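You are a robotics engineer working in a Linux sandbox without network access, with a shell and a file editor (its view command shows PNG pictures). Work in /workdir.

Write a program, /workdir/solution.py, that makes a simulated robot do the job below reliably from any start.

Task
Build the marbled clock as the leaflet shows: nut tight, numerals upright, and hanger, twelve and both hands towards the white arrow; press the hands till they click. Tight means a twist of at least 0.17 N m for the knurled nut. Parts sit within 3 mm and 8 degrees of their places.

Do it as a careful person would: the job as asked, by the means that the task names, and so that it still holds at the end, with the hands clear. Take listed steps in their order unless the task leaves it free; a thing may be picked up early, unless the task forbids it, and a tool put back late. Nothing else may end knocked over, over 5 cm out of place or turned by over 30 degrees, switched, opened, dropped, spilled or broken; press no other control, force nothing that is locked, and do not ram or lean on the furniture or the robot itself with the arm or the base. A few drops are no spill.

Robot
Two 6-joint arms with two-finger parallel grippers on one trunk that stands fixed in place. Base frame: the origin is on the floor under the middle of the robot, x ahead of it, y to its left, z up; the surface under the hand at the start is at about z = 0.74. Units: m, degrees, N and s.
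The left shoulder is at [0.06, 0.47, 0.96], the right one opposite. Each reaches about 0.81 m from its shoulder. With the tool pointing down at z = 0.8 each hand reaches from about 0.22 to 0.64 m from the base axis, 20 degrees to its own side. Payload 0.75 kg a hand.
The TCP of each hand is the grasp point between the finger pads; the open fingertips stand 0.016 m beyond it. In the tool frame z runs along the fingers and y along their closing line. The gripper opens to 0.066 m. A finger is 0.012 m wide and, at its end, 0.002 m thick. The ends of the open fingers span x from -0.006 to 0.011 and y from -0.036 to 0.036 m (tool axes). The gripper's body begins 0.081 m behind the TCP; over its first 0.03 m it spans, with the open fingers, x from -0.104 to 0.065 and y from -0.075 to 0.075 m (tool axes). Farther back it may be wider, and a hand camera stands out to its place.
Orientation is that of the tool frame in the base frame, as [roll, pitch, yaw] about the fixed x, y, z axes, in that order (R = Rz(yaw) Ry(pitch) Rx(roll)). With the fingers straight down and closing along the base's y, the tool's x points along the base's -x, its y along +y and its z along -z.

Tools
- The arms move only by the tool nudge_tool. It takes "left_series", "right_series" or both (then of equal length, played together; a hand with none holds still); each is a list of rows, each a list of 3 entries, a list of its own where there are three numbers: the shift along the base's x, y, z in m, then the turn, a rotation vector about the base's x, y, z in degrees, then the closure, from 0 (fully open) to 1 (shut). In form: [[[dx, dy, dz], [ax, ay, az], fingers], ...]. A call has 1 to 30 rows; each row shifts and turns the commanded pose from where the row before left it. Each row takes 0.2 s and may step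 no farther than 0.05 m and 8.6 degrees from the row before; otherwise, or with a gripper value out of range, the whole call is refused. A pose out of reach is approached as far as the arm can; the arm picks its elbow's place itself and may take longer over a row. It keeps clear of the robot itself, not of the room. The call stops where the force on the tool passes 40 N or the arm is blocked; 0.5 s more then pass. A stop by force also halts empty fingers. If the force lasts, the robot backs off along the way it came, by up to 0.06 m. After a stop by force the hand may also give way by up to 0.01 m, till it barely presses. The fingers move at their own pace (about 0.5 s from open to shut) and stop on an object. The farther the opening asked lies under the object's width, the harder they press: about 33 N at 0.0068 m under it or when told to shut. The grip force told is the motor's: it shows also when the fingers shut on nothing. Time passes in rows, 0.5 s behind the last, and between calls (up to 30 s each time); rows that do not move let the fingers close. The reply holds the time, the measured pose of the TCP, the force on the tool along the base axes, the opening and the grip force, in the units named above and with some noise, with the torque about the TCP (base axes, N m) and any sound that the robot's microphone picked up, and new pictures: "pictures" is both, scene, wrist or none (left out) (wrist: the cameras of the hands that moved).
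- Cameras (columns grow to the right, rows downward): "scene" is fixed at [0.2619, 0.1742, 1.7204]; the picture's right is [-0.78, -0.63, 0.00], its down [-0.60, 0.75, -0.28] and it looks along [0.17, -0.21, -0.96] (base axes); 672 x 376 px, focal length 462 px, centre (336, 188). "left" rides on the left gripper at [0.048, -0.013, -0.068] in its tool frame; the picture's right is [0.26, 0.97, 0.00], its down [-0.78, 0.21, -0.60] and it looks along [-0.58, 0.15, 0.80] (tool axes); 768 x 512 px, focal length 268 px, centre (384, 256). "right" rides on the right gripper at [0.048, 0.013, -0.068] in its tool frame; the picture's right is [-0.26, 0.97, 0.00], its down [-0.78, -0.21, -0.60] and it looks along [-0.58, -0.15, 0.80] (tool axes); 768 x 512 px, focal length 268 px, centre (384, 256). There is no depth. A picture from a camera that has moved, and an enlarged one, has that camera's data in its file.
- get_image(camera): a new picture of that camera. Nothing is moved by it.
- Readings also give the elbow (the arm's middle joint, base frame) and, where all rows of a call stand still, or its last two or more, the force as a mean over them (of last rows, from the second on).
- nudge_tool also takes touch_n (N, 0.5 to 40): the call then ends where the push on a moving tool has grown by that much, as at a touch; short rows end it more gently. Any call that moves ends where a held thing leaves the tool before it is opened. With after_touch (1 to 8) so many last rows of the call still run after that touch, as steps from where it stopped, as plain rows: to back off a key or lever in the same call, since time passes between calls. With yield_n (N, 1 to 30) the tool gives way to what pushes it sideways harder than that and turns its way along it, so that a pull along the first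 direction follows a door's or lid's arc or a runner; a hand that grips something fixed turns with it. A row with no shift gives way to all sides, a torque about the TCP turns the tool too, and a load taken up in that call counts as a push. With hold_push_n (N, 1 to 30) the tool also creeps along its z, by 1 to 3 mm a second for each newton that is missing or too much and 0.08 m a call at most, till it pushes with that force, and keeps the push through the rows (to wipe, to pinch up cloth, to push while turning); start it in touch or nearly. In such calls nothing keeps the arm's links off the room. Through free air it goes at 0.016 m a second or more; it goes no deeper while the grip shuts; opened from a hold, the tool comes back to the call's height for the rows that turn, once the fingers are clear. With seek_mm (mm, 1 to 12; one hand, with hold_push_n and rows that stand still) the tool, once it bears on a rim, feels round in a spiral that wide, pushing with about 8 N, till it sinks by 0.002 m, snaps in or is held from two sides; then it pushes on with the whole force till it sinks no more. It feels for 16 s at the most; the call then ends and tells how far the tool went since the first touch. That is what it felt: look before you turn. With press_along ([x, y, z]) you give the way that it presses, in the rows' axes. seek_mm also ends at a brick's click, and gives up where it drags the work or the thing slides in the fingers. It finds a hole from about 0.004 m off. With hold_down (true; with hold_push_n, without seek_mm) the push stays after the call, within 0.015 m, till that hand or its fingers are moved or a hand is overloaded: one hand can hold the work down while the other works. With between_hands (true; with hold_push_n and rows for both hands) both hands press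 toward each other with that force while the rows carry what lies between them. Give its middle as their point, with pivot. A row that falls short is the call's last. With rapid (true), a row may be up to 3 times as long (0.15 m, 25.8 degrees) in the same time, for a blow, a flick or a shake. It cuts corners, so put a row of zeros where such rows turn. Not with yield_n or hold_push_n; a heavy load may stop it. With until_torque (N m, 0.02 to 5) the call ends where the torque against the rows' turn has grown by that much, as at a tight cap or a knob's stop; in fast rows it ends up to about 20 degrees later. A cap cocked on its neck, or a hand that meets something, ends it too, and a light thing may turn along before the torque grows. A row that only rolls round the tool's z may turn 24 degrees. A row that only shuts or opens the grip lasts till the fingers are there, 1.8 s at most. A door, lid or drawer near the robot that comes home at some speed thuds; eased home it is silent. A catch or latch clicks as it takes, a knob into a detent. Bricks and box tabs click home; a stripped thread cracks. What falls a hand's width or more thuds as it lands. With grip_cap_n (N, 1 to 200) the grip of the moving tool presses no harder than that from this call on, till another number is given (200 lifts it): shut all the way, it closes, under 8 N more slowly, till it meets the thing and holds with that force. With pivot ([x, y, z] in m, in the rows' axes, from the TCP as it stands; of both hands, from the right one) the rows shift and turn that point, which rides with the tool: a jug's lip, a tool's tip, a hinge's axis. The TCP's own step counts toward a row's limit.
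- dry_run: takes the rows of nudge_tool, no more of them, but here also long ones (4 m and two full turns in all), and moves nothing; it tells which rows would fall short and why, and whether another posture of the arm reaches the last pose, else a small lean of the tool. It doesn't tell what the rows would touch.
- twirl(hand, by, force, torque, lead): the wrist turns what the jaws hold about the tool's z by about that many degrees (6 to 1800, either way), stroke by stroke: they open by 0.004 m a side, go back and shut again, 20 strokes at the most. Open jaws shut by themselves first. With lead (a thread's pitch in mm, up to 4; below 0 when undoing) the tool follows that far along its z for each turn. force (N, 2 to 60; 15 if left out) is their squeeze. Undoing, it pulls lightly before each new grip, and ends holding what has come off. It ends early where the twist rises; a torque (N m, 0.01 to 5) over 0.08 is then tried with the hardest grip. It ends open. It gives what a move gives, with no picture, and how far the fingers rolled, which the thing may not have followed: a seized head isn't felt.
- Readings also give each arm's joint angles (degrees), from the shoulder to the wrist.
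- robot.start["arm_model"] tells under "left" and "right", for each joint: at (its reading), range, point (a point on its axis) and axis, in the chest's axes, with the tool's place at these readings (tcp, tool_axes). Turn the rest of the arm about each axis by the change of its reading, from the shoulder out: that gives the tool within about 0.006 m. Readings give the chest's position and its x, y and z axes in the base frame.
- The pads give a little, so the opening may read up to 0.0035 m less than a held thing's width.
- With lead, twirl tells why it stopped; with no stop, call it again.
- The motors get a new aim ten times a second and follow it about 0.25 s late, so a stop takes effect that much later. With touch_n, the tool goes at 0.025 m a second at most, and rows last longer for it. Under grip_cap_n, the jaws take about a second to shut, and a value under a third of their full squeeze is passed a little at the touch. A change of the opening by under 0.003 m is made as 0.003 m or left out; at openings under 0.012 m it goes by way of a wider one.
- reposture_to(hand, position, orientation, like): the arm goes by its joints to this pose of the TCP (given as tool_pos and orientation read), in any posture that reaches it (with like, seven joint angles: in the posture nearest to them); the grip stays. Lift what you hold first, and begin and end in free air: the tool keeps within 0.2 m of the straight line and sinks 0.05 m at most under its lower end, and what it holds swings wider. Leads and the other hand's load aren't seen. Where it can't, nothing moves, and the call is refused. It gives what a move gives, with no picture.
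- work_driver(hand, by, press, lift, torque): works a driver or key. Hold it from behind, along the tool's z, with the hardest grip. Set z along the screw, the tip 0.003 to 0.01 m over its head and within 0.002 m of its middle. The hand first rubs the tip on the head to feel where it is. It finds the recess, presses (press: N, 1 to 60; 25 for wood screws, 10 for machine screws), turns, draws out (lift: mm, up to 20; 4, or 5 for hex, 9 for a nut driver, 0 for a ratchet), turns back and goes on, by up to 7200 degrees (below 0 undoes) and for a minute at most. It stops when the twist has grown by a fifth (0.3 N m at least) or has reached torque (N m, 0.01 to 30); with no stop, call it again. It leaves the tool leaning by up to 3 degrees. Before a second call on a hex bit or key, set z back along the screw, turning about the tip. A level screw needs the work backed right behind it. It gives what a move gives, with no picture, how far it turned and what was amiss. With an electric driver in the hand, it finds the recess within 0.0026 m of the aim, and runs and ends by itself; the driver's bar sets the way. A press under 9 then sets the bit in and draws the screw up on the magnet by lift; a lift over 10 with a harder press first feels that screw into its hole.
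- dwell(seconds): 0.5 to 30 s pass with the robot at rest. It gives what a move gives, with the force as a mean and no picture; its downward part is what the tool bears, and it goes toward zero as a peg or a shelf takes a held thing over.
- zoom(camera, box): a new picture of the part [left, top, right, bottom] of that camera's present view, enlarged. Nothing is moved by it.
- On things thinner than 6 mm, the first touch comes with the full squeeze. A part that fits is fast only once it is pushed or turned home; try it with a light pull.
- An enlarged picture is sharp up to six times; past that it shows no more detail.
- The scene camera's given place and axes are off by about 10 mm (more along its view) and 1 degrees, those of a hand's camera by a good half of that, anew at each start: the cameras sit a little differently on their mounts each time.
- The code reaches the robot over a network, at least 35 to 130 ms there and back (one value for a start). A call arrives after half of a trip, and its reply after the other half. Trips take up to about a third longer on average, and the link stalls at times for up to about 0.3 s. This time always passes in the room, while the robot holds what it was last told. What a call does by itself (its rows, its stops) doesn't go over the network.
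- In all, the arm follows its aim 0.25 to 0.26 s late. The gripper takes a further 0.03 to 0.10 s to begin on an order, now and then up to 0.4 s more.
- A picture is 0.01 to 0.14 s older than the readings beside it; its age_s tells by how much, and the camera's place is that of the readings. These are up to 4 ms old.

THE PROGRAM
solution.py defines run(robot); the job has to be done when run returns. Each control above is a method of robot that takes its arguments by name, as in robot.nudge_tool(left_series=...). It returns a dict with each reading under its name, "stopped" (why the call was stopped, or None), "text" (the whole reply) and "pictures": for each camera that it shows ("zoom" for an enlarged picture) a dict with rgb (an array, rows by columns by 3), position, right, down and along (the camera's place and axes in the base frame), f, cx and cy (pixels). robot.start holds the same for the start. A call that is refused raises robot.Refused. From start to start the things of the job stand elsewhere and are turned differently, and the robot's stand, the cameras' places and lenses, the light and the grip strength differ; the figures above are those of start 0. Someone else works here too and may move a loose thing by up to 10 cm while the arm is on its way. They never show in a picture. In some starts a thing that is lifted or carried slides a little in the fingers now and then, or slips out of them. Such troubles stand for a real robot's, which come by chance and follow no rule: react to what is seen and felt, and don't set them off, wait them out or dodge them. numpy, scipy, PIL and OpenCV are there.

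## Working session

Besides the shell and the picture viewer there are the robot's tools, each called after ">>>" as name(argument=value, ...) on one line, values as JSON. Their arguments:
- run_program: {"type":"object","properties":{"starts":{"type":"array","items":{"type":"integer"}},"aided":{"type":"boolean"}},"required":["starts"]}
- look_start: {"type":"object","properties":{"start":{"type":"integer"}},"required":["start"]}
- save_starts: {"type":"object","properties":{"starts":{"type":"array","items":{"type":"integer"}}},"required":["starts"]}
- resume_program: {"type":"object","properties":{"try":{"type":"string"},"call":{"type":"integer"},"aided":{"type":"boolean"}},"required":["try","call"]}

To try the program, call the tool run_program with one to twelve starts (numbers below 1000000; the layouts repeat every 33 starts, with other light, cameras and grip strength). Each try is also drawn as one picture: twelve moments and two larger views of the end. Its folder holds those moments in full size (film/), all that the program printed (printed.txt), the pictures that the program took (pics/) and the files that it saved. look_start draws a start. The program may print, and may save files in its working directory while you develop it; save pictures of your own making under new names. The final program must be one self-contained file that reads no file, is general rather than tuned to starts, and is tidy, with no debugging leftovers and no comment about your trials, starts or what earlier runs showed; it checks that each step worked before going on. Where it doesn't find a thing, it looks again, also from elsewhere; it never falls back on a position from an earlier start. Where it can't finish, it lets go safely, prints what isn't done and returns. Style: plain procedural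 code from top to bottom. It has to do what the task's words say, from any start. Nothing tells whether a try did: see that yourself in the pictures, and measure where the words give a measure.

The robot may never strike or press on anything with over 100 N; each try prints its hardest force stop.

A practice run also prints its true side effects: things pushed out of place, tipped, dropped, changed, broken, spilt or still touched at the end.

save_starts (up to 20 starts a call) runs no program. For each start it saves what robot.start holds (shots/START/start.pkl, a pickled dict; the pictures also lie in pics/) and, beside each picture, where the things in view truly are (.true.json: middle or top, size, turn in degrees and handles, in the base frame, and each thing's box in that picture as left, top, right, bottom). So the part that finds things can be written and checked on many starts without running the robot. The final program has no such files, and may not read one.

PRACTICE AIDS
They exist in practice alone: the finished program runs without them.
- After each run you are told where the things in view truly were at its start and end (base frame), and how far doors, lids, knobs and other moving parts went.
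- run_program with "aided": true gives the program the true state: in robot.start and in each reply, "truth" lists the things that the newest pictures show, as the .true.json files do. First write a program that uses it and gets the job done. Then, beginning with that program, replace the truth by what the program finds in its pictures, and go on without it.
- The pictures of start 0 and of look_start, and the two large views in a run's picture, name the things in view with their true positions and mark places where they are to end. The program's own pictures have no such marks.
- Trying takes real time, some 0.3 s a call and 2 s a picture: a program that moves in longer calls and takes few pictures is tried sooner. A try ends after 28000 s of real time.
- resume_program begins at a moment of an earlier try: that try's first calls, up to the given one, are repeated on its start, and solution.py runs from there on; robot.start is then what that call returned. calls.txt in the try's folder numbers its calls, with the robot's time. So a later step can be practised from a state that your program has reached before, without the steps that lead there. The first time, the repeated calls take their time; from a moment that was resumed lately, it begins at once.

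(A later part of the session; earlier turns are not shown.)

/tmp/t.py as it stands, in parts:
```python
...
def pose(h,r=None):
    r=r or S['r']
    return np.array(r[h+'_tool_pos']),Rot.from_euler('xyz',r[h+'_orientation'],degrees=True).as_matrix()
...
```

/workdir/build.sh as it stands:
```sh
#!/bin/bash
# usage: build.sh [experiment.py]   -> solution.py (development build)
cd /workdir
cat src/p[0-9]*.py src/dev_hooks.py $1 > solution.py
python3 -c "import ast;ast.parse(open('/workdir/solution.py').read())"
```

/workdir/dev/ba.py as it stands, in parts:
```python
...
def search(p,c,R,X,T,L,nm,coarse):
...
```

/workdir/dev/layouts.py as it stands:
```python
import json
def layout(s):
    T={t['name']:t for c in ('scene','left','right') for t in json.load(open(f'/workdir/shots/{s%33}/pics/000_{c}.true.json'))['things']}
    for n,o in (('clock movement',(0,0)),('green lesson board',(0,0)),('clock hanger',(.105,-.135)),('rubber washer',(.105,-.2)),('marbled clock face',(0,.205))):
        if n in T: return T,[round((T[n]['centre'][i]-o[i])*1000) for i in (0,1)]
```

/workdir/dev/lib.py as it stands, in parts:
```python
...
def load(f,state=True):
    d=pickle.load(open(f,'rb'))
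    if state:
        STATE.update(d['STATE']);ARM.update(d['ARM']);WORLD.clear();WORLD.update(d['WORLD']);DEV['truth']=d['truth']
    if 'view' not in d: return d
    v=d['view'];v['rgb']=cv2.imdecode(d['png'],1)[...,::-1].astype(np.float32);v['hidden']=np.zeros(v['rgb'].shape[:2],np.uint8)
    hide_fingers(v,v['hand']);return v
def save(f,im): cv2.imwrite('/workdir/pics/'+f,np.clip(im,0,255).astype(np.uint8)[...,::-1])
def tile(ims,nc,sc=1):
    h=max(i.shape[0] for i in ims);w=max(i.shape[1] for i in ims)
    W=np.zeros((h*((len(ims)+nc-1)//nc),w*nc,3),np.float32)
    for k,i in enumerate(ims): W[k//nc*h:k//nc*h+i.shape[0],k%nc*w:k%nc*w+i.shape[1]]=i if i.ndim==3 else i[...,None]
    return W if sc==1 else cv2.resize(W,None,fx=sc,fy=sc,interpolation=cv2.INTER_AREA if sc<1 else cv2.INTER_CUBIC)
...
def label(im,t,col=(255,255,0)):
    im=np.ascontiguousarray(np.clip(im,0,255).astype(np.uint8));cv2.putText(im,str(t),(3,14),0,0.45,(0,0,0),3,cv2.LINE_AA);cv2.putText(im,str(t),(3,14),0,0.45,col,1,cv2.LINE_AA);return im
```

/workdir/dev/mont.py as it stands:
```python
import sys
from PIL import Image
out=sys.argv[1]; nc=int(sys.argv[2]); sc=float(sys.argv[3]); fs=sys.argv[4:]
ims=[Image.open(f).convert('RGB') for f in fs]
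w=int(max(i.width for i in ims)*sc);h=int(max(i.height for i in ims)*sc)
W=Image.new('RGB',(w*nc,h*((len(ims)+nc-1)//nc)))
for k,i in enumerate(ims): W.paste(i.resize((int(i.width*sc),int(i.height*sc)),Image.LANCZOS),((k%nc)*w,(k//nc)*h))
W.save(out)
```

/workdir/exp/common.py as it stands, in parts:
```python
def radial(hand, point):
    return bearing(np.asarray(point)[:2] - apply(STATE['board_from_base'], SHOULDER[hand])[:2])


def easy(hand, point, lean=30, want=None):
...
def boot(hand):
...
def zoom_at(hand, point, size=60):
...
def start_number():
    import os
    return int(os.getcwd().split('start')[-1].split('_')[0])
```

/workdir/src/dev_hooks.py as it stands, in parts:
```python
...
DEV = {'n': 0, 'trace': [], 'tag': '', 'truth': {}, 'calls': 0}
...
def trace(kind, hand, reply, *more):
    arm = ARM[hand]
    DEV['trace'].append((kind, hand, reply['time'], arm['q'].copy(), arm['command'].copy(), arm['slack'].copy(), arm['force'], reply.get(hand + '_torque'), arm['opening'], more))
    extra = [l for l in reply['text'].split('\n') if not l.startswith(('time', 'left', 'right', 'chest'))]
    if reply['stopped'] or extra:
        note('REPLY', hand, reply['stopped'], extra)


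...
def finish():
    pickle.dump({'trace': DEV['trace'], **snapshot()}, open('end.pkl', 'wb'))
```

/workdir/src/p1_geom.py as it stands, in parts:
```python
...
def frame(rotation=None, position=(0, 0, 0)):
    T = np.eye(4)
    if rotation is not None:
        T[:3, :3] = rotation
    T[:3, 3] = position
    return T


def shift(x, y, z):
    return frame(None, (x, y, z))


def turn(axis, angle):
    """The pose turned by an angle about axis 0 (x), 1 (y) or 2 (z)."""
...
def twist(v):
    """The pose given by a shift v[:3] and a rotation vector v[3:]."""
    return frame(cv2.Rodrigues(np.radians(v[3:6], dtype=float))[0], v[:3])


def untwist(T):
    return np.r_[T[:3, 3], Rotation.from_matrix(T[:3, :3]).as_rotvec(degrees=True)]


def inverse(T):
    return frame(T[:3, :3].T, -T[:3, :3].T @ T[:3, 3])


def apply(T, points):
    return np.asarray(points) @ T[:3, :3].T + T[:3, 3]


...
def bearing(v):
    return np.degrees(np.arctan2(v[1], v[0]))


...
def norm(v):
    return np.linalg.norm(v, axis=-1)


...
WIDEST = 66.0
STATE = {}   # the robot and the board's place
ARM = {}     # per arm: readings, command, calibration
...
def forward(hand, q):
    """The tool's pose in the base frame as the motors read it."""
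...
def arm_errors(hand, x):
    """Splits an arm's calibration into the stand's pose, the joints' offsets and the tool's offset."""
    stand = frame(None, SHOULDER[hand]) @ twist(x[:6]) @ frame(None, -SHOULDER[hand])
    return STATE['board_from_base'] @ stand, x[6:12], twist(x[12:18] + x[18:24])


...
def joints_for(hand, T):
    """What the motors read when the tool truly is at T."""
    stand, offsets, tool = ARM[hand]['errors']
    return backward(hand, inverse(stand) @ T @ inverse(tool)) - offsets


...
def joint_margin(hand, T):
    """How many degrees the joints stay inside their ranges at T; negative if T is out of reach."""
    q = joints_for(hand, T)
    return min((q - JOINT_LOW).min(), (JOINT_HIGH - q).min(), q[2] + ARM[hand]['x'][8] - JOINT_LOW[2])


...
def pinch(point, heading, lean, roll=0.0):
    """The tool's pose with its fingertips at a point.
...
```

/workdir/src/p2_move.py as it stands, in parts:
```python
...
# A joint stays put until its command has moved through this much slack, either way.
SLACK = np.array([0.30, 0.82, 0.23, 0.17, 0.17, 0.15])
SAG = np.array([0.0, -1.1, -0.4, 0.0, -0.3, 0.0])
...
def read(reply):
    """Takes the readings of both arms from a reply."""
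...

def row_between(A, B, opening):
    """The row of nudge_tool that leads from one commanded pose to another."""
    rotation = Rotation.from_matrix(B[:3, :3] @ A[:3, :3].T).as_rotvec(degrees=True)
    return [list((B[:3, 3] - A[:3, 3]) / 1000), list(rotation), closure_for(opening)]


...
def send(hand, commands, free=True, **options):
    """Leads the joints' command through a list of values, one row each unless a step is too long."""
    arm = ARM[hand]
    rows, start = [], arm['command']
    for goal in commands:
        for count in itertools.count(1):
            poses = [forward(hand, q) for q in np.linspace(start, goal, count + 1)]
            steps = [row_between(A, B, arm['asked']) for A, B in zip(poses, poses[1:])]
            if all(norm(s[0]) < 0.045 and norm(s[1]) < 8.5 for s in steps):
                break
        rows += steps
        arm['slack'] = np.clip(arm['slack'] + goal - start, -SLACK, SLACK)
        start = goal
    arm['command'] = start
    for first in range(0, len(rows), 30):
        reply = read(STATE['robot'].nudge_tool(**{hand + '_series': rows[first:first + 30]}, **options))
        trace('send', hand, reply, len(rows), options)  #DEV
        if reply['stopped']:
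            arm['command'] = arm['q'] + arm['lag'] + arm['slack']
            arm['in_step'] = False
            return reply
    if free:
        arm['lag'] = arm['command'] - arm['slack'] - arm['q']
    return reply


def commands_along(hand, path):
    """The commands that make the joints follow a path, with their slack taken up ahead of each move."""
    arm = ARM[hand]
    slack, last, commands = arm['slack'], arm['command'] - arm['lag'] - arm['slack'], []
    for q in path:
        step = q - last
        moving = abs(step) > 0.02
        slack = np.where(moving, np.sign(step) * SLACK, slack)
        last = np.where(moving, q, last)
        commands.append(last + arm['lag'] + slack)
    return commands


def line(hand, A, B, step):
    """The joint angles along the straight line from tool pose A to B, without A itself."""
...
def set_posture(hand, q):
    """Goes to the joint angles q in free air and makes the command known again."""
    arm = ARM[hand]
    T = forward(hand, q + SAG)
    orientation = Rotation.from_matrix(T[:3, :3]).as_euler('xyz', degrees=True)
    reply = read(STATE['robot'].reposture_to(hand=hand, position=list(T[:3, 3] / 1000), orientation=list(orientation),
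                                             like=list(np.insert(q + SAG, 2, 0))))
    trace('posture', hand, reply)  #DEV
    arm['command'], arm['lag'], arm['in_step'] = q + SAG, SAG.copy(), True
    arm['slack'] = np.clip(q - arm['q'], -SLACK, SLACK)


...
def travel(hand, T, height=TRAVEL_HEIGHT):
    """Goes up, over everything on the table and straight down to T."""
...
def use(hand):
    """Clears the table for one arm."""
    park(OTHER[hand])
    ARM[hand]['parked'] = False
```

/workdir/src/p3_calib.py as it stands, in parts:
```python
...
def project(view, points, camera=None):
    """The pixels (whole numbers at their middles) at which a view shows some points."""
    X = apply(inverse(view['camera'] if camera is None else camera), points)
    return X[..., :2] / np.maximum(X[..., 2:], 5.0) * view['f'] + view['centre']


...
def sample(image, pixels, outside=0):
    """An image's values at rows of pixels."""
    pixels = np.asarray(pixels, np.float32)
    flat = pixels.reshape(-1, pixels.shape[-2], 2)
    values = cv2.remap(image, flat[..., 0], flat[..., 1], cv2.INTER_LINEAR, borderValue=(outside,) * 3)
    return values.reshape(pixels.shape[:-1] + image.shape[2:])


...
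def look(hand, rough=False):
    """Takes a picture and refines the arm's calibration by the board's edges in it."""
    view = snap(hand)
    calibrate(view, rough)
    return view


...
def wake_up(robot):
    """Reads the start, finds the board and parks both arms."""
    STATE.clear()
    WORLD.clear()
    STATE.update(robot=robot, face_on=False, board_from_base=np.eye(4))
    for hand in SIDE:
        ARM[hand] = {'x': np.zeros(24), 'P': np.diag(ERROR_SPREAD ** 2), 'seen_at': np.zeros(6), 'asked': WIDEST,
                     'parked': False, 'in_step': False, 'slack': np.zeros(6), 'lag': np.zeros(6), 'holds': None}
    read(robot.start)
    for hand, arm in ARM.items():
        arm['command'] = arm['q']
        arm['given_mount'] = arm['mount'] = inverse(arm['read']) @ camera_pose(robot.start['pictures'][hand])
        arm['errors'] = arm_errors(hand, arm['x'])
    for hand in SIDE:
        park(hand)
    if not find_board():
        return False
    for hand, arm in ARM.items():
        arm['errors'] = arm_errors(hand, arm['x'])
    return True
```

```bash
cd /workdir
python3 - <<'E'
import re
s=open('/workdir/src/p2_move.py').read()
a=s.index('def row_between');b=s.index('def commands_along')
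s=s[:a]+'''def rows_to(hand, goal):
    """The rows of nudge_tool that lead the joints' command to a goal; what rounding leaves over is carried on."""
    arm = ARM[hand]
    for count in itertools.count(1):
        poses = [forward(hand, q) for q in np.linspace(arm['command'], goal, count + 1)]
        if all(norm(step[:3]) < 45 and norm(step[3:]) < 8.3
               for step in (untwist(inverse(A) @ B) for A, B in zip(poses, poses[1:]))):
            break
    rows = []
    for T in poses[1:]:
        step = np.round(T[:3, 3] - arm['sent'][:3, 3], 1)
        rotation = np.round(untwist(T @ inverse(arm['sent']))[3:], 2)
        arm['sent'] = frame(twist(np.r_[0, 0, 0, rotation])[:3, :3] @ arm['sent'][:3, :3], arm['sent'][:3, 3] + step)
        rows.append([list(step / 1000), list(rotation), float(1 - arm['asked'] / WIDEST)])
    arm['slack'] = np.clip(arm['slack'] + goal - arm['command'], -SLACK, SLACK)
    arm['command'] = goal
    return rows


def assume_command(hand, command, in_step):
    arm = ARM[hand]
    arm['command'], arm['sent'], arm['in_step'] = command, forward(hand, command), in_step


def send(hand, commands, free=True, **options):
    """Leads the joints' command through a list of values. A free move ends with nothing in the tool's way."""
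    arm = ARM[hand]
    rows = [row for goal in commands for row in rows_to(hand, goal)]
    for first in range(0, len(rows), 30):
        reply = read(STATE['robot'].nudge_tool(**{hand + '_series': rows[first:first + 30]}, **options))
        trace('send', hand, reply, len(rows), options)  #DEV
        if reply['stopped']:
            assume_command(hand, arm['q'] + arm['lag'] + arm['slack'], False)
            return reply
    if free:
        arm['lag'] = arm['command'] - arm['slack'] - arm['q']
    return reply


'''+s[b:]
s=s.replace("    arm['command'], arm['lag'], arm['in_step'] = q + SAG, SAG.copy(), True\n","    assume_command(hand, q + SAG, True)\n    arm['lag'] = SAG.copy()\n")
s=s.replace("SLACK = np.array([0.30, 0.82, 0.23, 0.17, 0.17, 0.15])","SLACK = np.array([0.30, 0.75, 0.35, 0.2, 0.15, 0.25])")
open('/workdir/src/p2_move.py','w').write(s)
s=open('/workdir/src/p3_calib.py').read()
s=s.replace("        arm['command'] = arm['q']\n","        assume_command(hand, arm['q'], False)\n").replace("'in_step': False, ","")
open('/workdir/src/p3_calib.py','w').write(s)
E
cat >> exp/common.py <<'E'


def known(s):
    import json
    ns = {}
    exec(open('/workdir/dev/layouts.py').read(), ns)
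    T, c = ns['layout'](s)
    names = {'hanger': 'clock hanger', 'washer': 'rubber washer', 'face': 'marbled clock face', 'nut': 'knurled nut', 'hour': 'hour hand', 'minute': 'minute hand',
             'twelve': 'numeral twelve peg', 'three': 'numeral three peg', 'six': 'numeral six peg', 'nine': 'numeral nine peg'}
    return {k: (np.array(T[n]['centre']) * 1000 - [*c, 0], T[n]['yaw'] + 90, T[n]['tilt']) for k, n in names.items() if n in T}
E
cat > exp/e3.py <<'E'


def run(robot):
    wake_up(robot)
    s = start_number()
    if s == 66:
        h = 'right'; use(h); STATE['board_from_base'] = np.eye(4); ARM[h]['errors'] = arm_errors(h, ARM[h]['x'])
        travel(h, pinch((400, -100, 950), 0, 0) if 0 else easy(h, (400, -100, 950), want=0))
        out = []
        for y in (-350, -200, -100, 0, 100):
            for hd, ln in ((0, 30), (0, 0), (180, 0), (180, -30), (100, 30), (-90, 0), (130, 0)):
                for z in (750, 830):
                    A = pinch((430, y, z), hd, ln)
                    if joint_margin(h, pinch((300, y, z), hd, ln)) < 0: continue
                    q0 = ARM[h]['command']; P = [forward(h, q) for q in np.linspace(q0, joints_for(h, pinch((350, y, 950), hd, ln)), 8)]
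                    P += [pinch((x, y, z), hd, ln) for x in range(350, 139, -10)]
                    rows = [[list((B[:3, 3] - A[:3, 3]) / 1000), list(untwist(B @ inverse(A))[3:]), 0.4] for A, B in zip(P, P[1:])]
                    try:
                        r = robot.dry_run(right_series=rows)
                    except robot.Refused as e:
                        r = {'text': str(e)}
                    out.append((y, hd, ln, z, r))
        pickle.dump(out, open('dry.pkl', 'wb'))
        return
    K = known(s)
    h = 'right'
    boot(h)
    names = {0: ['hanger', 'washer', 'nut', 'hour', 'minute', 'twelve', 'shaft'], 20: ['hour', 'six', 'three', 'nine'], 2: ['minute'], 7: ['minute', 'hour', 'shaft']}[s]
    for n in names:
        p = K[n][0] if n != 'shaft' else np.array([0, 0, 790.])
        r = radial(h, p)
        for ln, w in ((30, r + 15), (0, r + 60), (-25, r + 120), (-25, r + 180), (-45, r + 215), (0, r + 290)):
            T = easy(h, p + [0, 0, 45] if n != 'shaft' else (0, 0, 825), ln, w)
            if T is None: continue
            if n == 'shaft' or ln < 0:
                ax = T[:3, 3] - (T @ ARM[h]['mount'])[:3, 3]; T = shift(*(-ax[:2] / norm(ax[:2]) * 25), 0) @ T
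                if joint_margin(h, T) < 0: continue
            if apply(inverse(STATE['board_from_base']), apply(T, [-104, 0, -95]))[0] < 215: continue
            DEV['tag'] = n
            travel(h, T); look(h); zoom_at(h, p, 90 if n in ('hour', 'minute') else 70 if n in ('hanger', 'shaft') else 45)
    finish()
E
./build.sh "exp/common.py exp/e3.py"
```

```text
(no output)
```

>>> run_program(starts=[0,20,66,7])

```text
start 0: the program ran to its end; ended at 294 s after 147 calls; force stops 0; side effects: none; picture: runs/012_start0/film.png
truly, at the start (base frame, m): clock hanger middle [0.555, -0.185, 0.761], turned -90.0 degrees; rubber washer middle [0.555, -0.25, 0.761], turned 90.0 degrees; marbled clock face middle [0.45, 0.155, 0.786], turned -65.0 degrees; numeral twelve peg middle [0.531, -0.129, 0.76], turned 15.0 degrees; numeral three peg middle [0.606, -0.08, 0.76], turned -137.0 degrees; numeral six peg middle [0.366, -0.193, 0.76], turned 20.0 degrees; numeral nine peg middle [0.356, -0.129, 0.76], turned 64.0 degrees; knurled nut middle [0.454, -0.15, 0.756], turned -58.0 degrees; hour hand middle [0.307, -0.202, 0.756], turned -98.0 degrees; minute hand middle [0.543, -0.045, 0.757], turned 10.0 degrees; clock movement middle [0.45, -0.05, 0.78], turned -90.0 degrees; green lesson board middle [0.45, -0.05, 0.761], turned -90.0 degrees; thin pin middle [0.336, 0.335, 0.774], turned 90.0 degrees; thick pin middle [0.374, 0.335, 0.774], turned 90.0 degrees; thick pin middle [0.415, 0.336, 0.774], turned 90.0 degrees; folded paint shirt middle [0.43, -0.485, 0.771], turned -89.0 degrees
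truly, at the end (base frame, m): rubber washer middle [0.555, -0.25, 0.761], turned 90.0 degrees; marbled clock face middle [0.45, 0.155, 0.786], turned -65.0 degrees; numeral three peg middle [0.606, -0.08, 0.76], turned -137.0 degrees; numeral six peg middle [0.366, -0.193, 0.76], turned 20.0 degrees; numeral nine peg middle [0.356, -0.129, 0.76], turned 64.0 degrees; knurled nut middle [0.454, -0.15, 0.756], turned -58.0 degrees; hour hand middle [0.307, -0.202, 0.756], turned -98.0 degrees; minute hand middle [0.543, -0.045, 0.757], turned 10.0 degrees; clock movement middle [0.45, -0.05, 0.78], turned -90.0 degrees; green lesson board middle [0.45, -0.05, 0.761], turned -90.0 degrees; thin pin middle [0.416, 0.375, 0.774], turned 90.0 degrees; thin pin middle [0.455, 0.376, 0.774], turned 90.0 degrees; thick pin middle [0.335, 0.374, 0.774], turned 90.0 degrees; guide peg middle [0.374, 0.375, 0.765], turned 90.0 degrees; thin pin middle [0.336, 0.335, 0.774], turned 90.0 degrees; thick pin middle [0.374, 0.335, 0.774], turned 90.0 degrees

start 20: the program ran to its end; ended at 184 s after 89 calls; force stops 0; side effects: none; picture: runs/012_start20/film.png
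truly, at the start (base frame, m): clock hanger middle [0.555, -0.185, 0.761], turned -90.0 degrees; rubber washer middle [0.555, -0.25, 0.761], turned 90.0 degrees; marbled clock face middle [0.45, 0.155, 0.786], turned -65.0 degrees; numeral twelve peg middle [0.291, -0.131, 0.76], turned 179.0 degrees; numeral three peg middle [0.422, -0.307, 0.76], turned -117.0 degrees; numeral six peg middle [0.261, -0.187, 0.751], turned 158.0 degrees; numeral nine peg middle [0.337, -0.021, 0.76], turned -159.0 degrees; knurled nut middle [0.373, -0.184, 0.756], turned -127.0 degrees; hour hand middle [0.638, -0.147, 0.744], turned 160.0 degrees; minute hand middle [0.312, -0.251, 0.757], turned 117.0 degrees; clock movement middle [0.45, -0.05, 0.78], turned -90.0 degrees; folded paint shirt middle [0.43, -0.485, 0.771], turned -89.0 degrees; green lesson board middle [0.45, -0.05, 0.761], turned -90.0 degrees; folded paint shirt middle [0.44, -0.481, 0.75], turned -91.0 degrees; thin pin middle [0.336, 0.335, 0.774], turned 90.0 degrees; thick pin middle [0.374, 0.335, 0.774], turned 90.0 degrees
truly, at the end (base frame, m): clock hanger middle [0.555, -0.185, 0.761], turned -90.0 degrees; rubber washer middle [0.555, -0.25, 0.761], turned 90.0 degrees; marbled clock face middle [0.45, 0.155, 0.786], turned -65.0 degrees; numeral twelve peg middle [0.291, -0.131, 0.76], turned 179.0 degrees; numeral three peg middle [0.422, -0.307, 0.76], turned -117.0 degrees; numeral six peg middle [0.261, -0.187, 0.751], turned 158.0 degrees; numeral nine peg middle [0.378, 0.043, 0.763], turned 142.0 degrees; knurled nut middle [0.373, -0.184, 0.756], turned -127.0 degrees; hour hand middle [0.638, -0.147, 0.744], turned 160.0 degrees; minute hand middle [0.312, -0.251, 0.757], turned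 117.0 degrees; clock movement middle [0.45, -0.05, 0.78], turned -90.0 degrees; green lesson board middle [0.45, -0.05, 0.761], turned -90.0 degrees; thin pin middle [0.416, 0.375, 0.774], turned 90.0 degrees; thin pin middle [0.455, 0.376, 0.774], turned 90.0 degrees; thick pin middle [0.335, 0.374, 0.774], turned 90.0 degrees; guide peg middle [0.374, 0.375, 0.765], turned 90.0 degrees

start 66: the program ran to its end; ended at 24 s after 73 calls; force stops 0; side effects: none; picture: runs/012_start66/film.png
truly, at the start (base frame, m): clock hanger middle [0.555, -0.185, 0.761], turned -90.0 degrees; rubber washer middle [0.555, -0.25, 0.761], turned 90.0 degrees; marbled clock face middle [0.45, 0.155, 0.786], turned -65.0 degrees; numeral twelve peg middle [0.531, -0.129, 0.76], turned 15.0 degrees; numeral three peg middle [0.606, -0.08, 0.76], turned -137.0 degrees; numeral six peg middle [0.366, -0.193, 0.76], turned 20.0 degrees; numeral nine peg middle [0.356, -0.129, 0.76], turned 64.0 degrees; knurled nut middle [0.454, -0.15, 0.756], turned -58.0 degrees; hour hand middle [0.307, -0.202, 0.756], turned -98.0 degrees; minute hand middle [0.543, -0.045, 0.757], turned 10.0 degrees; clock movement middle [0.45, -0.05, 0.78], turned -90.0 degrees; green lesson board middle [0.45, -0.05, 0.761], turned -90.0 degrees; folded paint shirt middle [0.43, -0.485, 0.771], turned -89.0 degrees; folded paint shirt middle [0.44, -0.481, 0.75], turned -91.0 degrees; thin pin middle [0.336, 0.335, 0.774], turned 90.0 degrees; thick pin middle [0.374, 0.335, 0.774], turned 90.0 degrees
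truly, at the end (base frame, m): clock hanger middle [0.555, -0.185, 0.761], turned -90.0 degrees; rubber washer middle [0.555, -0.25, 0.761], turned 90.0 degrees; marbled clock face middle [0.45, 0.155, 0.786], turned -65.0 degrees; numeral twelve peg middle [0.531, -0.129, 0.76], turned 15.0 degrees; numeral three peg middle [0.606, -0.08, 0.76], turned -137.0 degrees; numeral six peg middle [0.366, -0.193, 0.76], turned 20.0 degrees; numeral nine peg middle [0.356, -0.129, 0.76], turned 64.0 degrees; knurled nut middle [0.454, -0.15, 0.756], turned -58.0 degrees; hour hand middle [0.307, -0.202, 0.756], turned -98.0 degrees; minute hand middle [0.543, -0.045, 0.757], turned 10.0 degrees; clock movement middle [0.45, -0.05, 0.78], turned -90.0 degrees; green lesson board middle [0.45, -0.05, 0.761], turned -90.0 degrees; thin pin middle [0.416, 0.375, 0.774], turned 90.0 degrees; thin pin middle [0.455, 0.376, 0.774], turned 90.0 degrees; thick pin middle [0.335, 0.374, 0.774], turned 90.0 degrees; guide peg middle [0.374, 0.375, 0.765], turned 90.0 degrees

start 7: the program ran to its end; ended at 133 s after 59 calls; force stops 0; side effects: none; picture: runs/012_start7/film.png
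truly, at the start (base frame, m): clock hanger middle [0.555, -0.135, 0.761], turned -90.0 degrees; rubber washer middle [0.555, -0.2, 0.761], turned 90.0 degrees; marbled clock face middle [0.45, 0.205, 0.786], turned -65.0 degrees; numeral twelve peg middle [0.327, -0.268, 0.76], turned -71.0 degrees; numeral three peg middle [0.385, 0.021, 0.76], turned -5.0 degrees; numeral six peg middle [0.52, -0.048, 0.76], turned -19.0 degrees; numeral nine peg middle [0.44, 0.099, 0.76], turned -62.0 degrees; knurled nut middle [0.559, 0.042, 0.756], turned -52.0 degrees; hour hand middle [0.341, 0.104, 0.756], turned 65.0 degrees; minute hand middle [0.626, -0.21, 0.746], turned -92.0 degrees; thin pin middle [0.336, 0.385, 0.774], turned 90.0 degrees; thick pin middle [0.374, 0.385, 0.774], turned 90.0 degrees; thick pin middle [0.415, 0.386, 0.774], turned 90.0 degrees; thin pin middle [0.416, 0.425, 0.774], turned 90.0 degrees; thick pin middle [0.335, 0.424, 0.774], turned 90.0 degrees; guide peg middle [0.374, 0.425, 0.765], turned 90.0 degrees
truly, at the end (base frame, m): clock hanger middle [0.555, -0.135, 0.761], turned -90.0 degrees; marbled clock face middle [0.45, 0.205, 0.786], turned -65.0 degrees; numeral twelve peg middle [0.327, -0.268, 0.76], turned -71.0 degrees; numeral three peg middle [0.385, 0.021, 0.76], turned -5.0 degrees; numeral six peg middle [0.52, -0.048, 0.76], turned -19.0 degrees; numeral nine peg middle [0.44, 0.099, 0.76], turned -62.0 degrees; knurled nut middle [0.559, 0.042, 0.756], turned -52.0 degrees; hour hand middle [0.431, 0.062, 0.756], turned 66.0 degrees; clock movement middle [0.45, 0.0, 0.78], turned -90.0 degrees; green lesson board middle [0.45, 0.0, 0.761], turned -90.0 degrees; thin pin middle [0.416, 0.425, 0.774],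 turned 90.0 degrees; thin pin middle [0.455, 0.426, 0.774], turned 90.0 degrees; thick pin middle [0.335, 0.424, 0.774], turned 90.0 degrees; guide peg middle [0.374, 0.425, 0.765], turned 90.0 degrees; thin pin middle [0.336, 0.385, 0.774], turned 90.0 degrees; thick pin middle [0.374, 0.385, 0.774], turned 90.0 degrees
```

```bash
cd /workdir && python3 - <<'E'
import pickle
o=pickle.load(open('runs/012_start66/dry.pkl','rb'))
print(o[0][4].keys())
for y,hd,ln,z,r in o[:6]: print(y,hd,ln,z,r['text'][:700])
E
```

```text
dict_keys(['stopped', 'text', 'right hand would fall short', 'pictures'])
-350 0 30 750 right hand would fall short: row 9, 10, 11, 12, 13, 14, 15, 16, 17, 18, 19, 20, 21, 22, 23, 24, 25, 26, 27, 28, 29 (row 9: the arm would meet the robot's body; short by 0.006 m and 0.0 degrees; no clear posture reaches the last pose from here)
-350 0 30 830 right hand would fall short: row 20, 21, 22, 23, 24, 25, 26, 27, 28, 29 (row 20: the arm would meet the robot's body; short by 0.013 m and 0.0 degrees; no clear posture reaches the last pose from here)
-350 0 0 750 right hand would fall short: row 23, 24, 25, 26, 27, 28, 29 (row 23: the arm would meet the robot's body; short by 0.01 m and 0.0 degrees; no clear posture reaches the last pose from here)
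-350 0 0 830 right hand would fall short: row 25, 26, 27, 28, 29 (row 25: the arm would meet the robot's body; short by 0.005 m and 0.0 degrees; no clear posture reaches the last pose from here)
-350 180 0 750 right hand would fall short: row 21, 22, 23, 24, 25, 26, 27, 28, 29 (row 21: the arm would meet the robot's body; short by 0.009 m and 0.0 degrees; no clear posture reaches the last pose from here)
-350 180 0 830 right hand would fall short: row 25, 26, 27, 28, 29 (row 25: the arm would meet the robot's body; short by 0.005 m and 0.0 degrees; no clear posture reaches the last pose from here)
```

```bash
cd /workdir && cat > /tmp/a.py <<'E'
exec(open('/workdir/dev/lib.py').read())
import re
o=pickle.load(open('runs/012_start66/dry.pkl','rb'))
for y,hd,ln,z,r in o:
    m=re.search(r"\(row (\d+): ([^;]*); short by ([\d.]+) m",r['text'])
    if not m: print(y,hd,ln,z,r['text'][:80]);continue
    x=350-(int(m[1])-8)*10+float(m[3])*1000
    T=pinch((x,y,z),hd,ln)
    P={'blk':apply(T,[-104,0,-95]),'cam':apply(T,[65,0,-81]),'wr':apply(T,[0,0,-200])}
    print(y,hd,ln,z,m[1],m[2][-16:],'x',x,*[f'{k}{np.round(v).astype(int)}' for k,v in P.items()])
E
python3 /tmp/a.py; python3 dev/mont.py pics/a.png 1 1 runs/012_start20/film.png; python3 -c "
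from PIL import Image;print(Image.open('/workdir/pics/a.png').size)"
```

```text
-350 0 30 750 9 the robot's body x 346.0 blk[ 197 -350  792] cam[ 351 -350  865] wr[ 235 -350  935]
-350 0 30 830 20 the robot's body x 243.0 blk[  94 -350  872] cam[ 248 -350  945] wr[ 132 -350 1015]
-350 0 0 750 23 the robot's body x 210.0 blk[ 102 -350  861] cam[ 272 -350  847] wr[ 206 -350  966]
-350 0 0 830 25 the robot's body x 185.0 blk[  78 -350  941] cam[ 246 -350  927] wr[ 182 -350 1046]
-350 180 0 750 21 the robot's body x 229.0 blk[ 336 -350  861] cam[ 168 -350  847] wr[ 232 -350  966]
-350 180 0 830 25 the robot's body x 185.0 blk[ 292 -350  941] cam[ 124 -350  927] wr[ 188 -350 1046]
-350 180 -30 750 16 the robot's body x 280.0 blk[ 318 -350  900] cam[ 178 -350  803] wr[ 175 -350  939]
-350 180 -30 830 23 the robot's body x 212.0 blk[ 250 -350  980] cam[ 110 -350  883] wr[ 107 -350 1019]
-350 100 30 750 19 the robot's body x 246.0 blk[ 272 -496  792] cam[ 245 -345  865] wr[ 265 -459  935]
-350 100 30 830 22 the robot's body x 216.0 blk[ 242 -496  872] cam[ 215 -345  945] wr[ 235 -459 1015]
-350 -90 0 750 20 the robot's body x 238.0 blk[ 238 -242  861] cam[ 238 -412  847] wr[ 238 -346  966]
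-350 -90 0 830 22 the robot's body x 215.0 blk[ 215 -242  941] cam[ 215 -412  927] wr[ 215 -346 1046]
-350 130 0 750 20 the robot's body x 238.0 blk[ 307 -432  861] cam[ 198 -303  847] wr[ 240 -353  966]
-350 130 0 830 23 the robot's body x 211.0 blk[ 280 -432  941] cam[ 171 -303  927] wr[ 213 -353 1046]
-200 0 30 750 9 the robot's body x 346.0 blk[ 197 -200  792] cam[ 351 -200  865] wr[ 235 -200  935]
-200 0 30 830 25 the robot's body x 192.0 blk[  43 -200  872] cam[ 197 -200  945] wr[  81 -200 1015]
-200 0 0 750 23 the robot's body x 209.0 blk[ 102 -200  861] cam[ 270 -200  847] wr[ 206 -200  966]
-200 0 0 830 25 the robot's body x 185.0 blk[  78 -200  941] cam[ 246 -200  927] wr[ 182 -200 1046]
-200 180 0 750 21 the robot's body x 229.0 blk[ 336 -200  861] cam[ 168 -200  847] wr[ 232 -200  966]
-200 180 0 830 25 the robot's body x 185.0 blk[ 292 -200  941] cam[ 124 -200  927] wr[ 188 -200 1046]
-200 180 -30 750 16 the robot's body x 281.0 blk[ 319 -200  900] cam[ 179 -200  803] wr[ 176 -200  939]
-200 180 -30 830 25 the robot's body x 189.0 blk[ 227 -200  980] cam[  87 -200  883] wr[  84 -200 1019]
-200 100 30 750 19 the robot's body x 246.0 blk[ 272 -346  792] cam[ 245 -195  865] wr[ 265 -309  935]
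-200 100 30 830 22 the robot's body x 215.0 blk[ 241 -346  872] cam[ 214 -195  945] wr[ 234 -309 1015]
-200 -90 0 750 20 the robot's body x 238.0 blk[238 -92 861] cam[ 238 -262  847] wr[ 238 -196  966]
-200 -90 0 830 22 the robot's body x 215.0 blk[215 -92 941] cam[ 215 -262  927] wr[ 215 -196 1046]
-200 130 0 750 20 the robot's body x 238.0 blk[ 307 -282  861] cam[ 198 -153  847] wr[ 240 -203  966]
-200 130 0 830 23 the robot's body x 210.0 blk[ 279 -282  941] cam[ 170 -153  927] wr[ 212 -203 1046]
-100 0 30 750 9 the robot's body x 346.0 blk[ 197 -100  792] cam[ 351 -100  865] wr[ 235 -100  935]
-100 0 30 830 25 the robot's body x 192.0 blk[  43 -100  872] cam[ 197 -100  945] wr[  81 -100 1015]
-100 0 0 750 23 the robot's body x 209.0 blk[ 102 -100  861] cam[ 270 -100  847] wr[ 206 -100  966]
-100 0 0 830 25 the robot's body x 185.0 blk[  78 -100  941] cam[ 246 -100  927] wr[ 182 -100 1046]
-100 180 0 750 21 the robot's body x 226.0 blk[ 334 -100  861] cam[ 164 -100  847] wr[ 230 -100  966]
-100 180 0 830 25 the robot's body x 185.0 blk[ 292 -100  941] cam[ 124 -100  927] wr[ 188 -100 1046]
-100 180 -30 750 16 the robot's body x 281.0 blk[ 319 -100  900] cam[ 179 -100  803] wr[ 176 -100  939]
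-100 180 -30 830 25 the robot's body x 189.0 blk[ 227 -100  980] cam[  87 -100  883] wr[  84 -100 1019]
-100 100 30 750 19 the robot's body x 246.0 blk[ 272 -246  792] cam[245 -95 865] wr[ 265 -209  935]
-100 100 30 830 22 the robot's body x 215.0 blk[ 241 -246  872] cam[214 -95 945] wr[ 234 -209 1015]
-100 -90 0 750 20 the robot's body x 238.0 blk[238   8 861] cam[ 238 -162  847] wr[238 -96 966]
-100 -90 0 830 22 the robot's body x 215.0 blk[215   8 941] cam[ 215 -162  927] wr[ 215  -96 1046]
-100 130 0 750 20 the robot's body x 238.0 blk[ 307 -182  861] cam[198 -53 847] wr[ 240 -103  966]
-100 130 0 830 23 the robot's body x 210.0 blk[ 279 -182  941] cam[170 -53 927] wr[ 212 -103 1046]
0 0 30 750 9 the robot's body x 346.0 blk[197   0 792] cam[351   0 865] wr[235   0 935]
0 0 30 830 25 the robot's body x 192.0 blk[ 43   0 872] cam[197   0 945] wr[  81    0 1015]
0 0 0 750 23 the robot's body x 209.0 blk[102   0 861] cam[270   0 847] wr[206   0 966]
0 0 0 830 25 the robot's body x 185.0 blk[ 78   0 941] cam[246   0 927] wr[ 182    0 1046]
0 180 0 750 21 the robot's body x 227.0 blk[334   0 861] cam[166   0 847] wr[230   0 966]
0 180 0 830 25 the robot's body x 185.0 blk[292   0 941] cam[124   0 927] wr[ 188    0 1046]
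0 180 -30 750 16 the robot's body x 281.0 blk[319   0 900] cam[179   0 803] wr[176   0 939]
0 180 -30 830 25 the robot's body x 189.0 blk[227   0 980] cam[ 87   0 883] wr[  84    0 1019]
0 100 30 750 19 the robot's body x 246.0 blk[ 272 -146  792] cam[245   5 865] wr[ 265 -109  935]
0 100 30 830 22 the robot's body x 215.0 blk[ 241 -146  872] cam[214   5 945] wr[ 234 -109 1015]
0 -90 0 750 20 the robot's body x 238.0 blk[238 108 861] cam[238 -62 847] wr[238   4 966]
0 -90 0 830 22 the robot's body x 215.0 blk[215 108 941] cam[215 -62 927] wr[ 215    4 1046]
0 130 0 750 20 the robot's body x 239.0 blk[308 -82 861] cam[199  47 847] wr[241  -3 966]
0 130 0 830 23 the robot's body x 210.0 blk[279 -82 941] cam[170  47 927] wr[ 212   -3 1046]
100 0 30 750 8 at the shoulder) x 357.0 blk[208 100 792] cam[362 100 865] wr[246 100 935]
100 0 30 830 25 the robot's body x 192.0 blk[ 43 100 872] cam[197 100 945] wr[  81  100 1015]
100 180 -30 750 8 at the shoulder) x 357.0 blk[395 100 900] cam[255 100 803] wr[252 100 939]
100 180 -30 830 25 the robot's body x 190.0 blk[228 100 980] cam[ 88 100 883] wr[  85  100 1019]
100 100 30 750 19 the robot's body x 246.0 blk[272 -46 792] cam[245 105 865] wr[265  -9 935]
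100 100 30 830 22 the robot's body x 215.0 blk[241 -46 872] cam[214 105 945] wr[ 234   -9 1015]
(1280, 1000)
```

View /workdir/runs/012_start20/film.png

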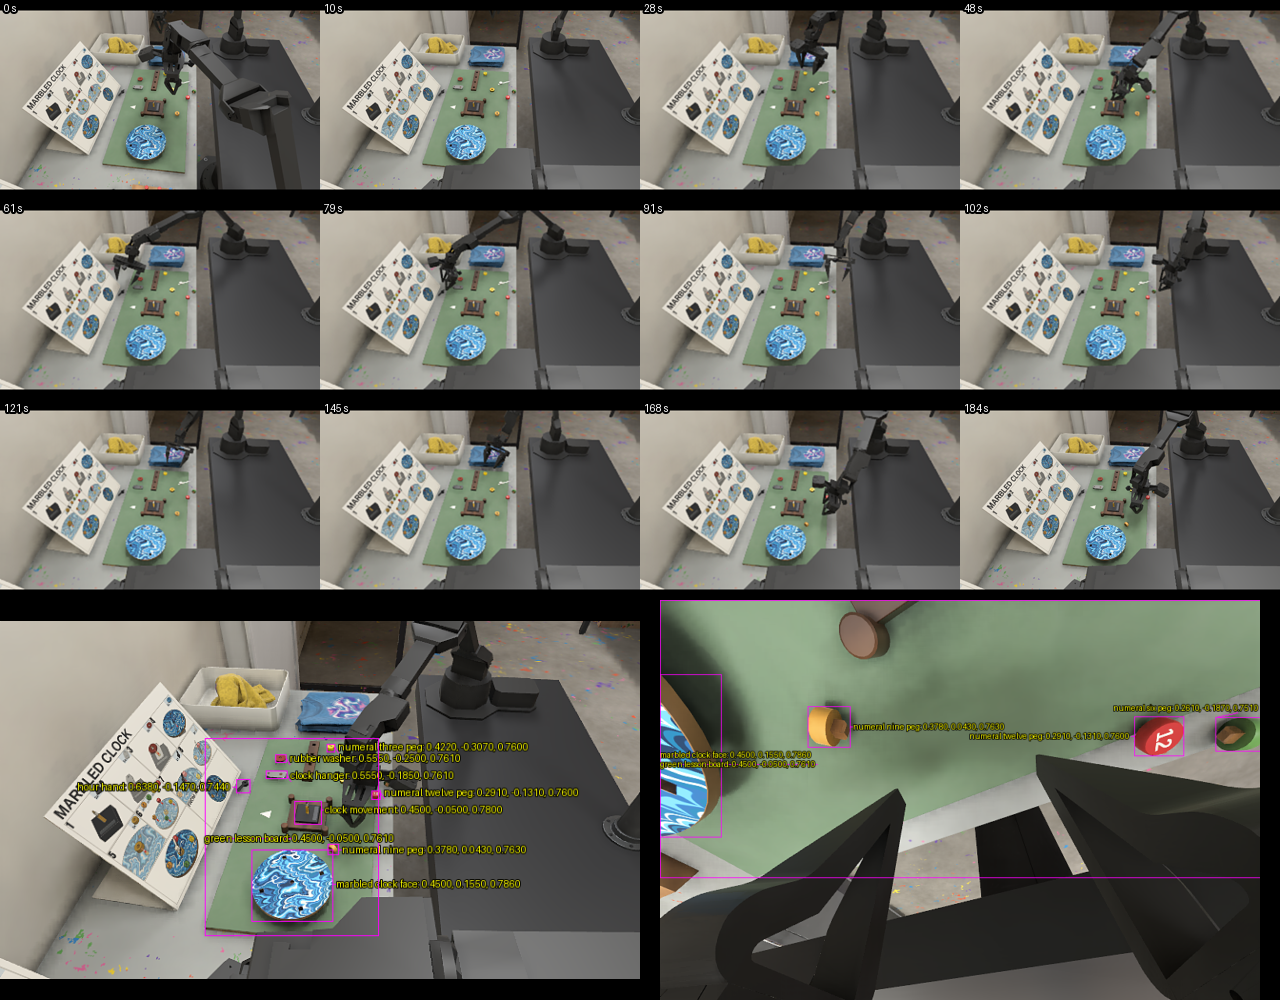

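```bash
cd /workdir
cat > dev/show.py <<'E'
exec(open('/workdir/dev/lib.py').read())
# show.py rundir ncols scale ids...
d=sys.argv[1];ids=[]
for a in sys.argv[4:]:
    p=[int(x) for x in a.split(':')];ids+=p if len(p)==1 else list(range(p[0],p[1]+1,p[2] if len(p)>2 else 1))
sc=float(sys.argv[3])
save('a.png',tile([label(cv2.resize(load(f'{d}/v{i:03d}.pkl')['rgb'],None,fx=sc,fy=sc,interpolation=cv2.INTER_AREA),i) for i in ids if os.path.exists(f'{d}/v{i:03d}.pkl')],int(sys.argv[2])))
E
for s in 0 20 7; do grep pic runs/012_start$s/notes.txt | awk '{printf "%s:%s ",$3,$5}'; echo; done; python3 dev/show.py runs/012_start0 6 0.36 6:80:2
```

```text
1: 2: 3: 4: 5:hanger 6:hanger 7:hanger 8:hanger 9:hanger 10:hanger 11:hanger 12:hanger 13:hanger 14:hanger 15:hanger 16:hanger 17:washer 18:washer 19:washer 20:washer 21:washer 22:washer 23:washer 24:washer 25:washer 26:washer 27:washer 28:washer 29:nut 30:nut 31:nut 32:nut 33:nut 34:nut 35:nut 36:nut 37:nut 38:nut 39:nut 40:nut 41:hour 42:hour 43:hour 44:hour 45:hour 46:hour 47:hour 48:hour 49:hour 50:hour 51:minute 52:minute 53:minute 54:minute 55:minute 56:minute 57:minute 58:minute 59:twelve 60:twelve 61:twelve 62:twelve 63:twelve 64:twelve 65:twelve 66:twelve 67:twelve 68:twelve 69:twelve 70:twelve 71:shaft 72:shaft 73:shaft 74:shaft 75:shaft 76:shaft 77:shaft 78:shaft 79:shaft 80:shaft 81:shaft 82:shaft 
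1: 2: 3: 4: 5:hour 6:hour 7:hour 8:hour 9:hour 10:hour 11:hour 12:hour 13:six 14:six 15:six 16:six 17:six 18:six 19:six 20:six 21:six 22:six 23:three 24:three 25:three 26:three 27:three 28:three 29:three 30:three 31:three 32:three 33:three 34:three 35:nine 36:nine 37:nine 38:nine 39:nine 40:nine 41:nine 42:nine 43:nine 44:nine 45:nine 46:nine 
1: 2: 3: 4: 5:minute 6:minute 7:minute 8:minute 9:minute 10:minute 11:minute 12:minute 13:hour 14:hour 15:hour 16:hour 17:hour 18:hour 19:hour 20:hour 21:shaft 22:shaft 23:shaft 24:shaft 25:shaft 26:shaft 27:shaft 28:shaft 
```

View /workdir/pics/a.png

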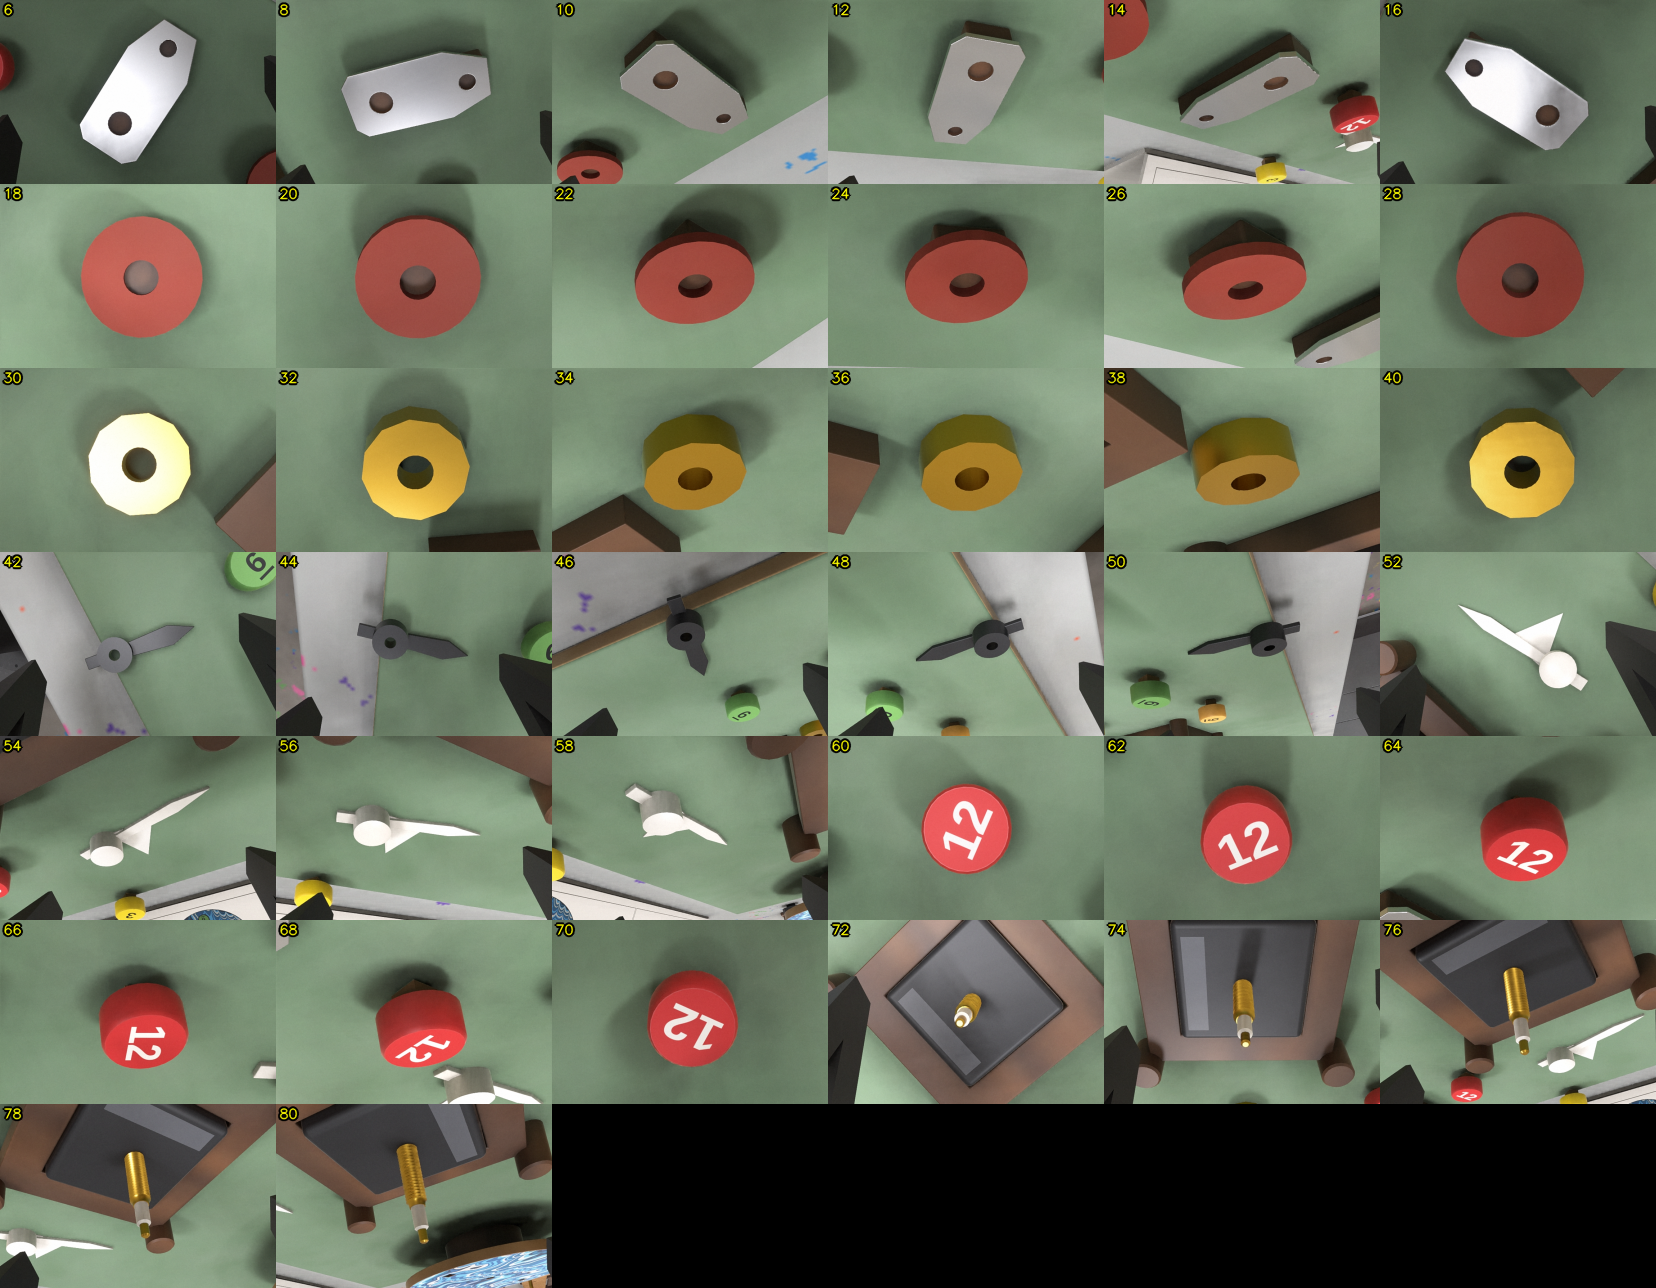

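```bash
cd /workdir && cat >> dev/lib.py <<'E'
def flat(view,T,x0,x1,y0,y1,k=8,grid=5):
    """resample the plane z=0 of frame T; x to the right, y up"""
    xs=x0+(np.arange((x1-x0)*k)+.5)/k;ys=y1-(np.arange((y1-y0)*k)+.5)/k
    X=np.stack(np.broadcast_arrays(xs[None,:],ys[:,None],0.),-1)
    im=np.ascontiguousarray(np.clip(sample(view['rgb'],project(view,apply(T,X))),0,255).astype(np.uint8))
    if grid:
        o=im.copy()
        for x in range(int(np.ceil(x0/grid))*grid,x1,grid):
            cv2.line(o,(int((x-x0)*k),0),(int((x-x0)*k),9999),(0,255,255),1)
            if x%(2*grid)==0: cv2.putText(im,str(x),(int((x-x0)*k)+1,10),0,.35,(255,255,0),1);cv2.putText(o,str(x),(int((x-x0)*k)+1,10),0,.35,(255,255,0),1)
        for y in range(int(np.ceil(y0/grid))*grid,y1,grid):
            cv2.line(o,(0,int((y1-y)*k)),(9999,int((y1-y)*k)),(0,255,255),1)
            if y%(2*grid)==0: cv2.putText(im,str(y),(0,int((y1-y)*k)-1),0,.35,(255,255,0),1);cv2.putText(o,str(y),(0,int((y1-y)*k)-1),0,.35,(255,255,0),1)
        im=cv2.addWeighted(im,.65,o,.35,0)
    return im
E
cat > /tmp/a.py <<'E'
exec(open('/workdir/dev/lib.py').read())
d='runs/012_start0/v%03d.pkl'
A=[]
for i in (76,78,80):
    v=load(d%i);c=v['camera'][:3,3]
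    A.append(flat(v,turn(2,bearing(c)+90)@turn(0,90),-10,10,764,812,10))
v=load('runs/012_start7/v028.pkl');c=v['camera'][:3,3];A.append(flat(v,turn(2,bearing(c)+90)@turn(0,90),-10,10,764,812,10))
v=load(d%80);c=v['camera'][:3,3]
v=load(d%79);c=v['camera'][:3,3];A.append(flat(v,shift(0,205,0)@turn(2,bearing(c-[0,205,0])+90)@turn(0,90),-90,90,740,800,4,10))
B=[flat(load(d%6),shift(105,-135,762),-30,30,-16,16,10),flat(load(d%42),shift(-143,-152,754)@turn(2,-8),-35,35,-12,12,10)]
C=[flat(load(d%52),shift(93,5,754)@turn(2,100),-42,42,-12,12,10),flat(load(d%52),shift(0,0,752),80,130,-20,20,7)]
im=np.zeros((1100,1600,3),np.uint8)
x=0
for a in A: im[:a.shape[0],x:x+a.shape[1]]=a;x+=a.shape[1]
for y,L in ((485,B),(810,C)):
    x=0
    for a in L: im[y:y+a.shape[0],x:x+a.shape[1]]=a;x+=a.shape[1]
save('a.png',im)
E
python3 /tmp/a.py
```

```text
(no output)
```

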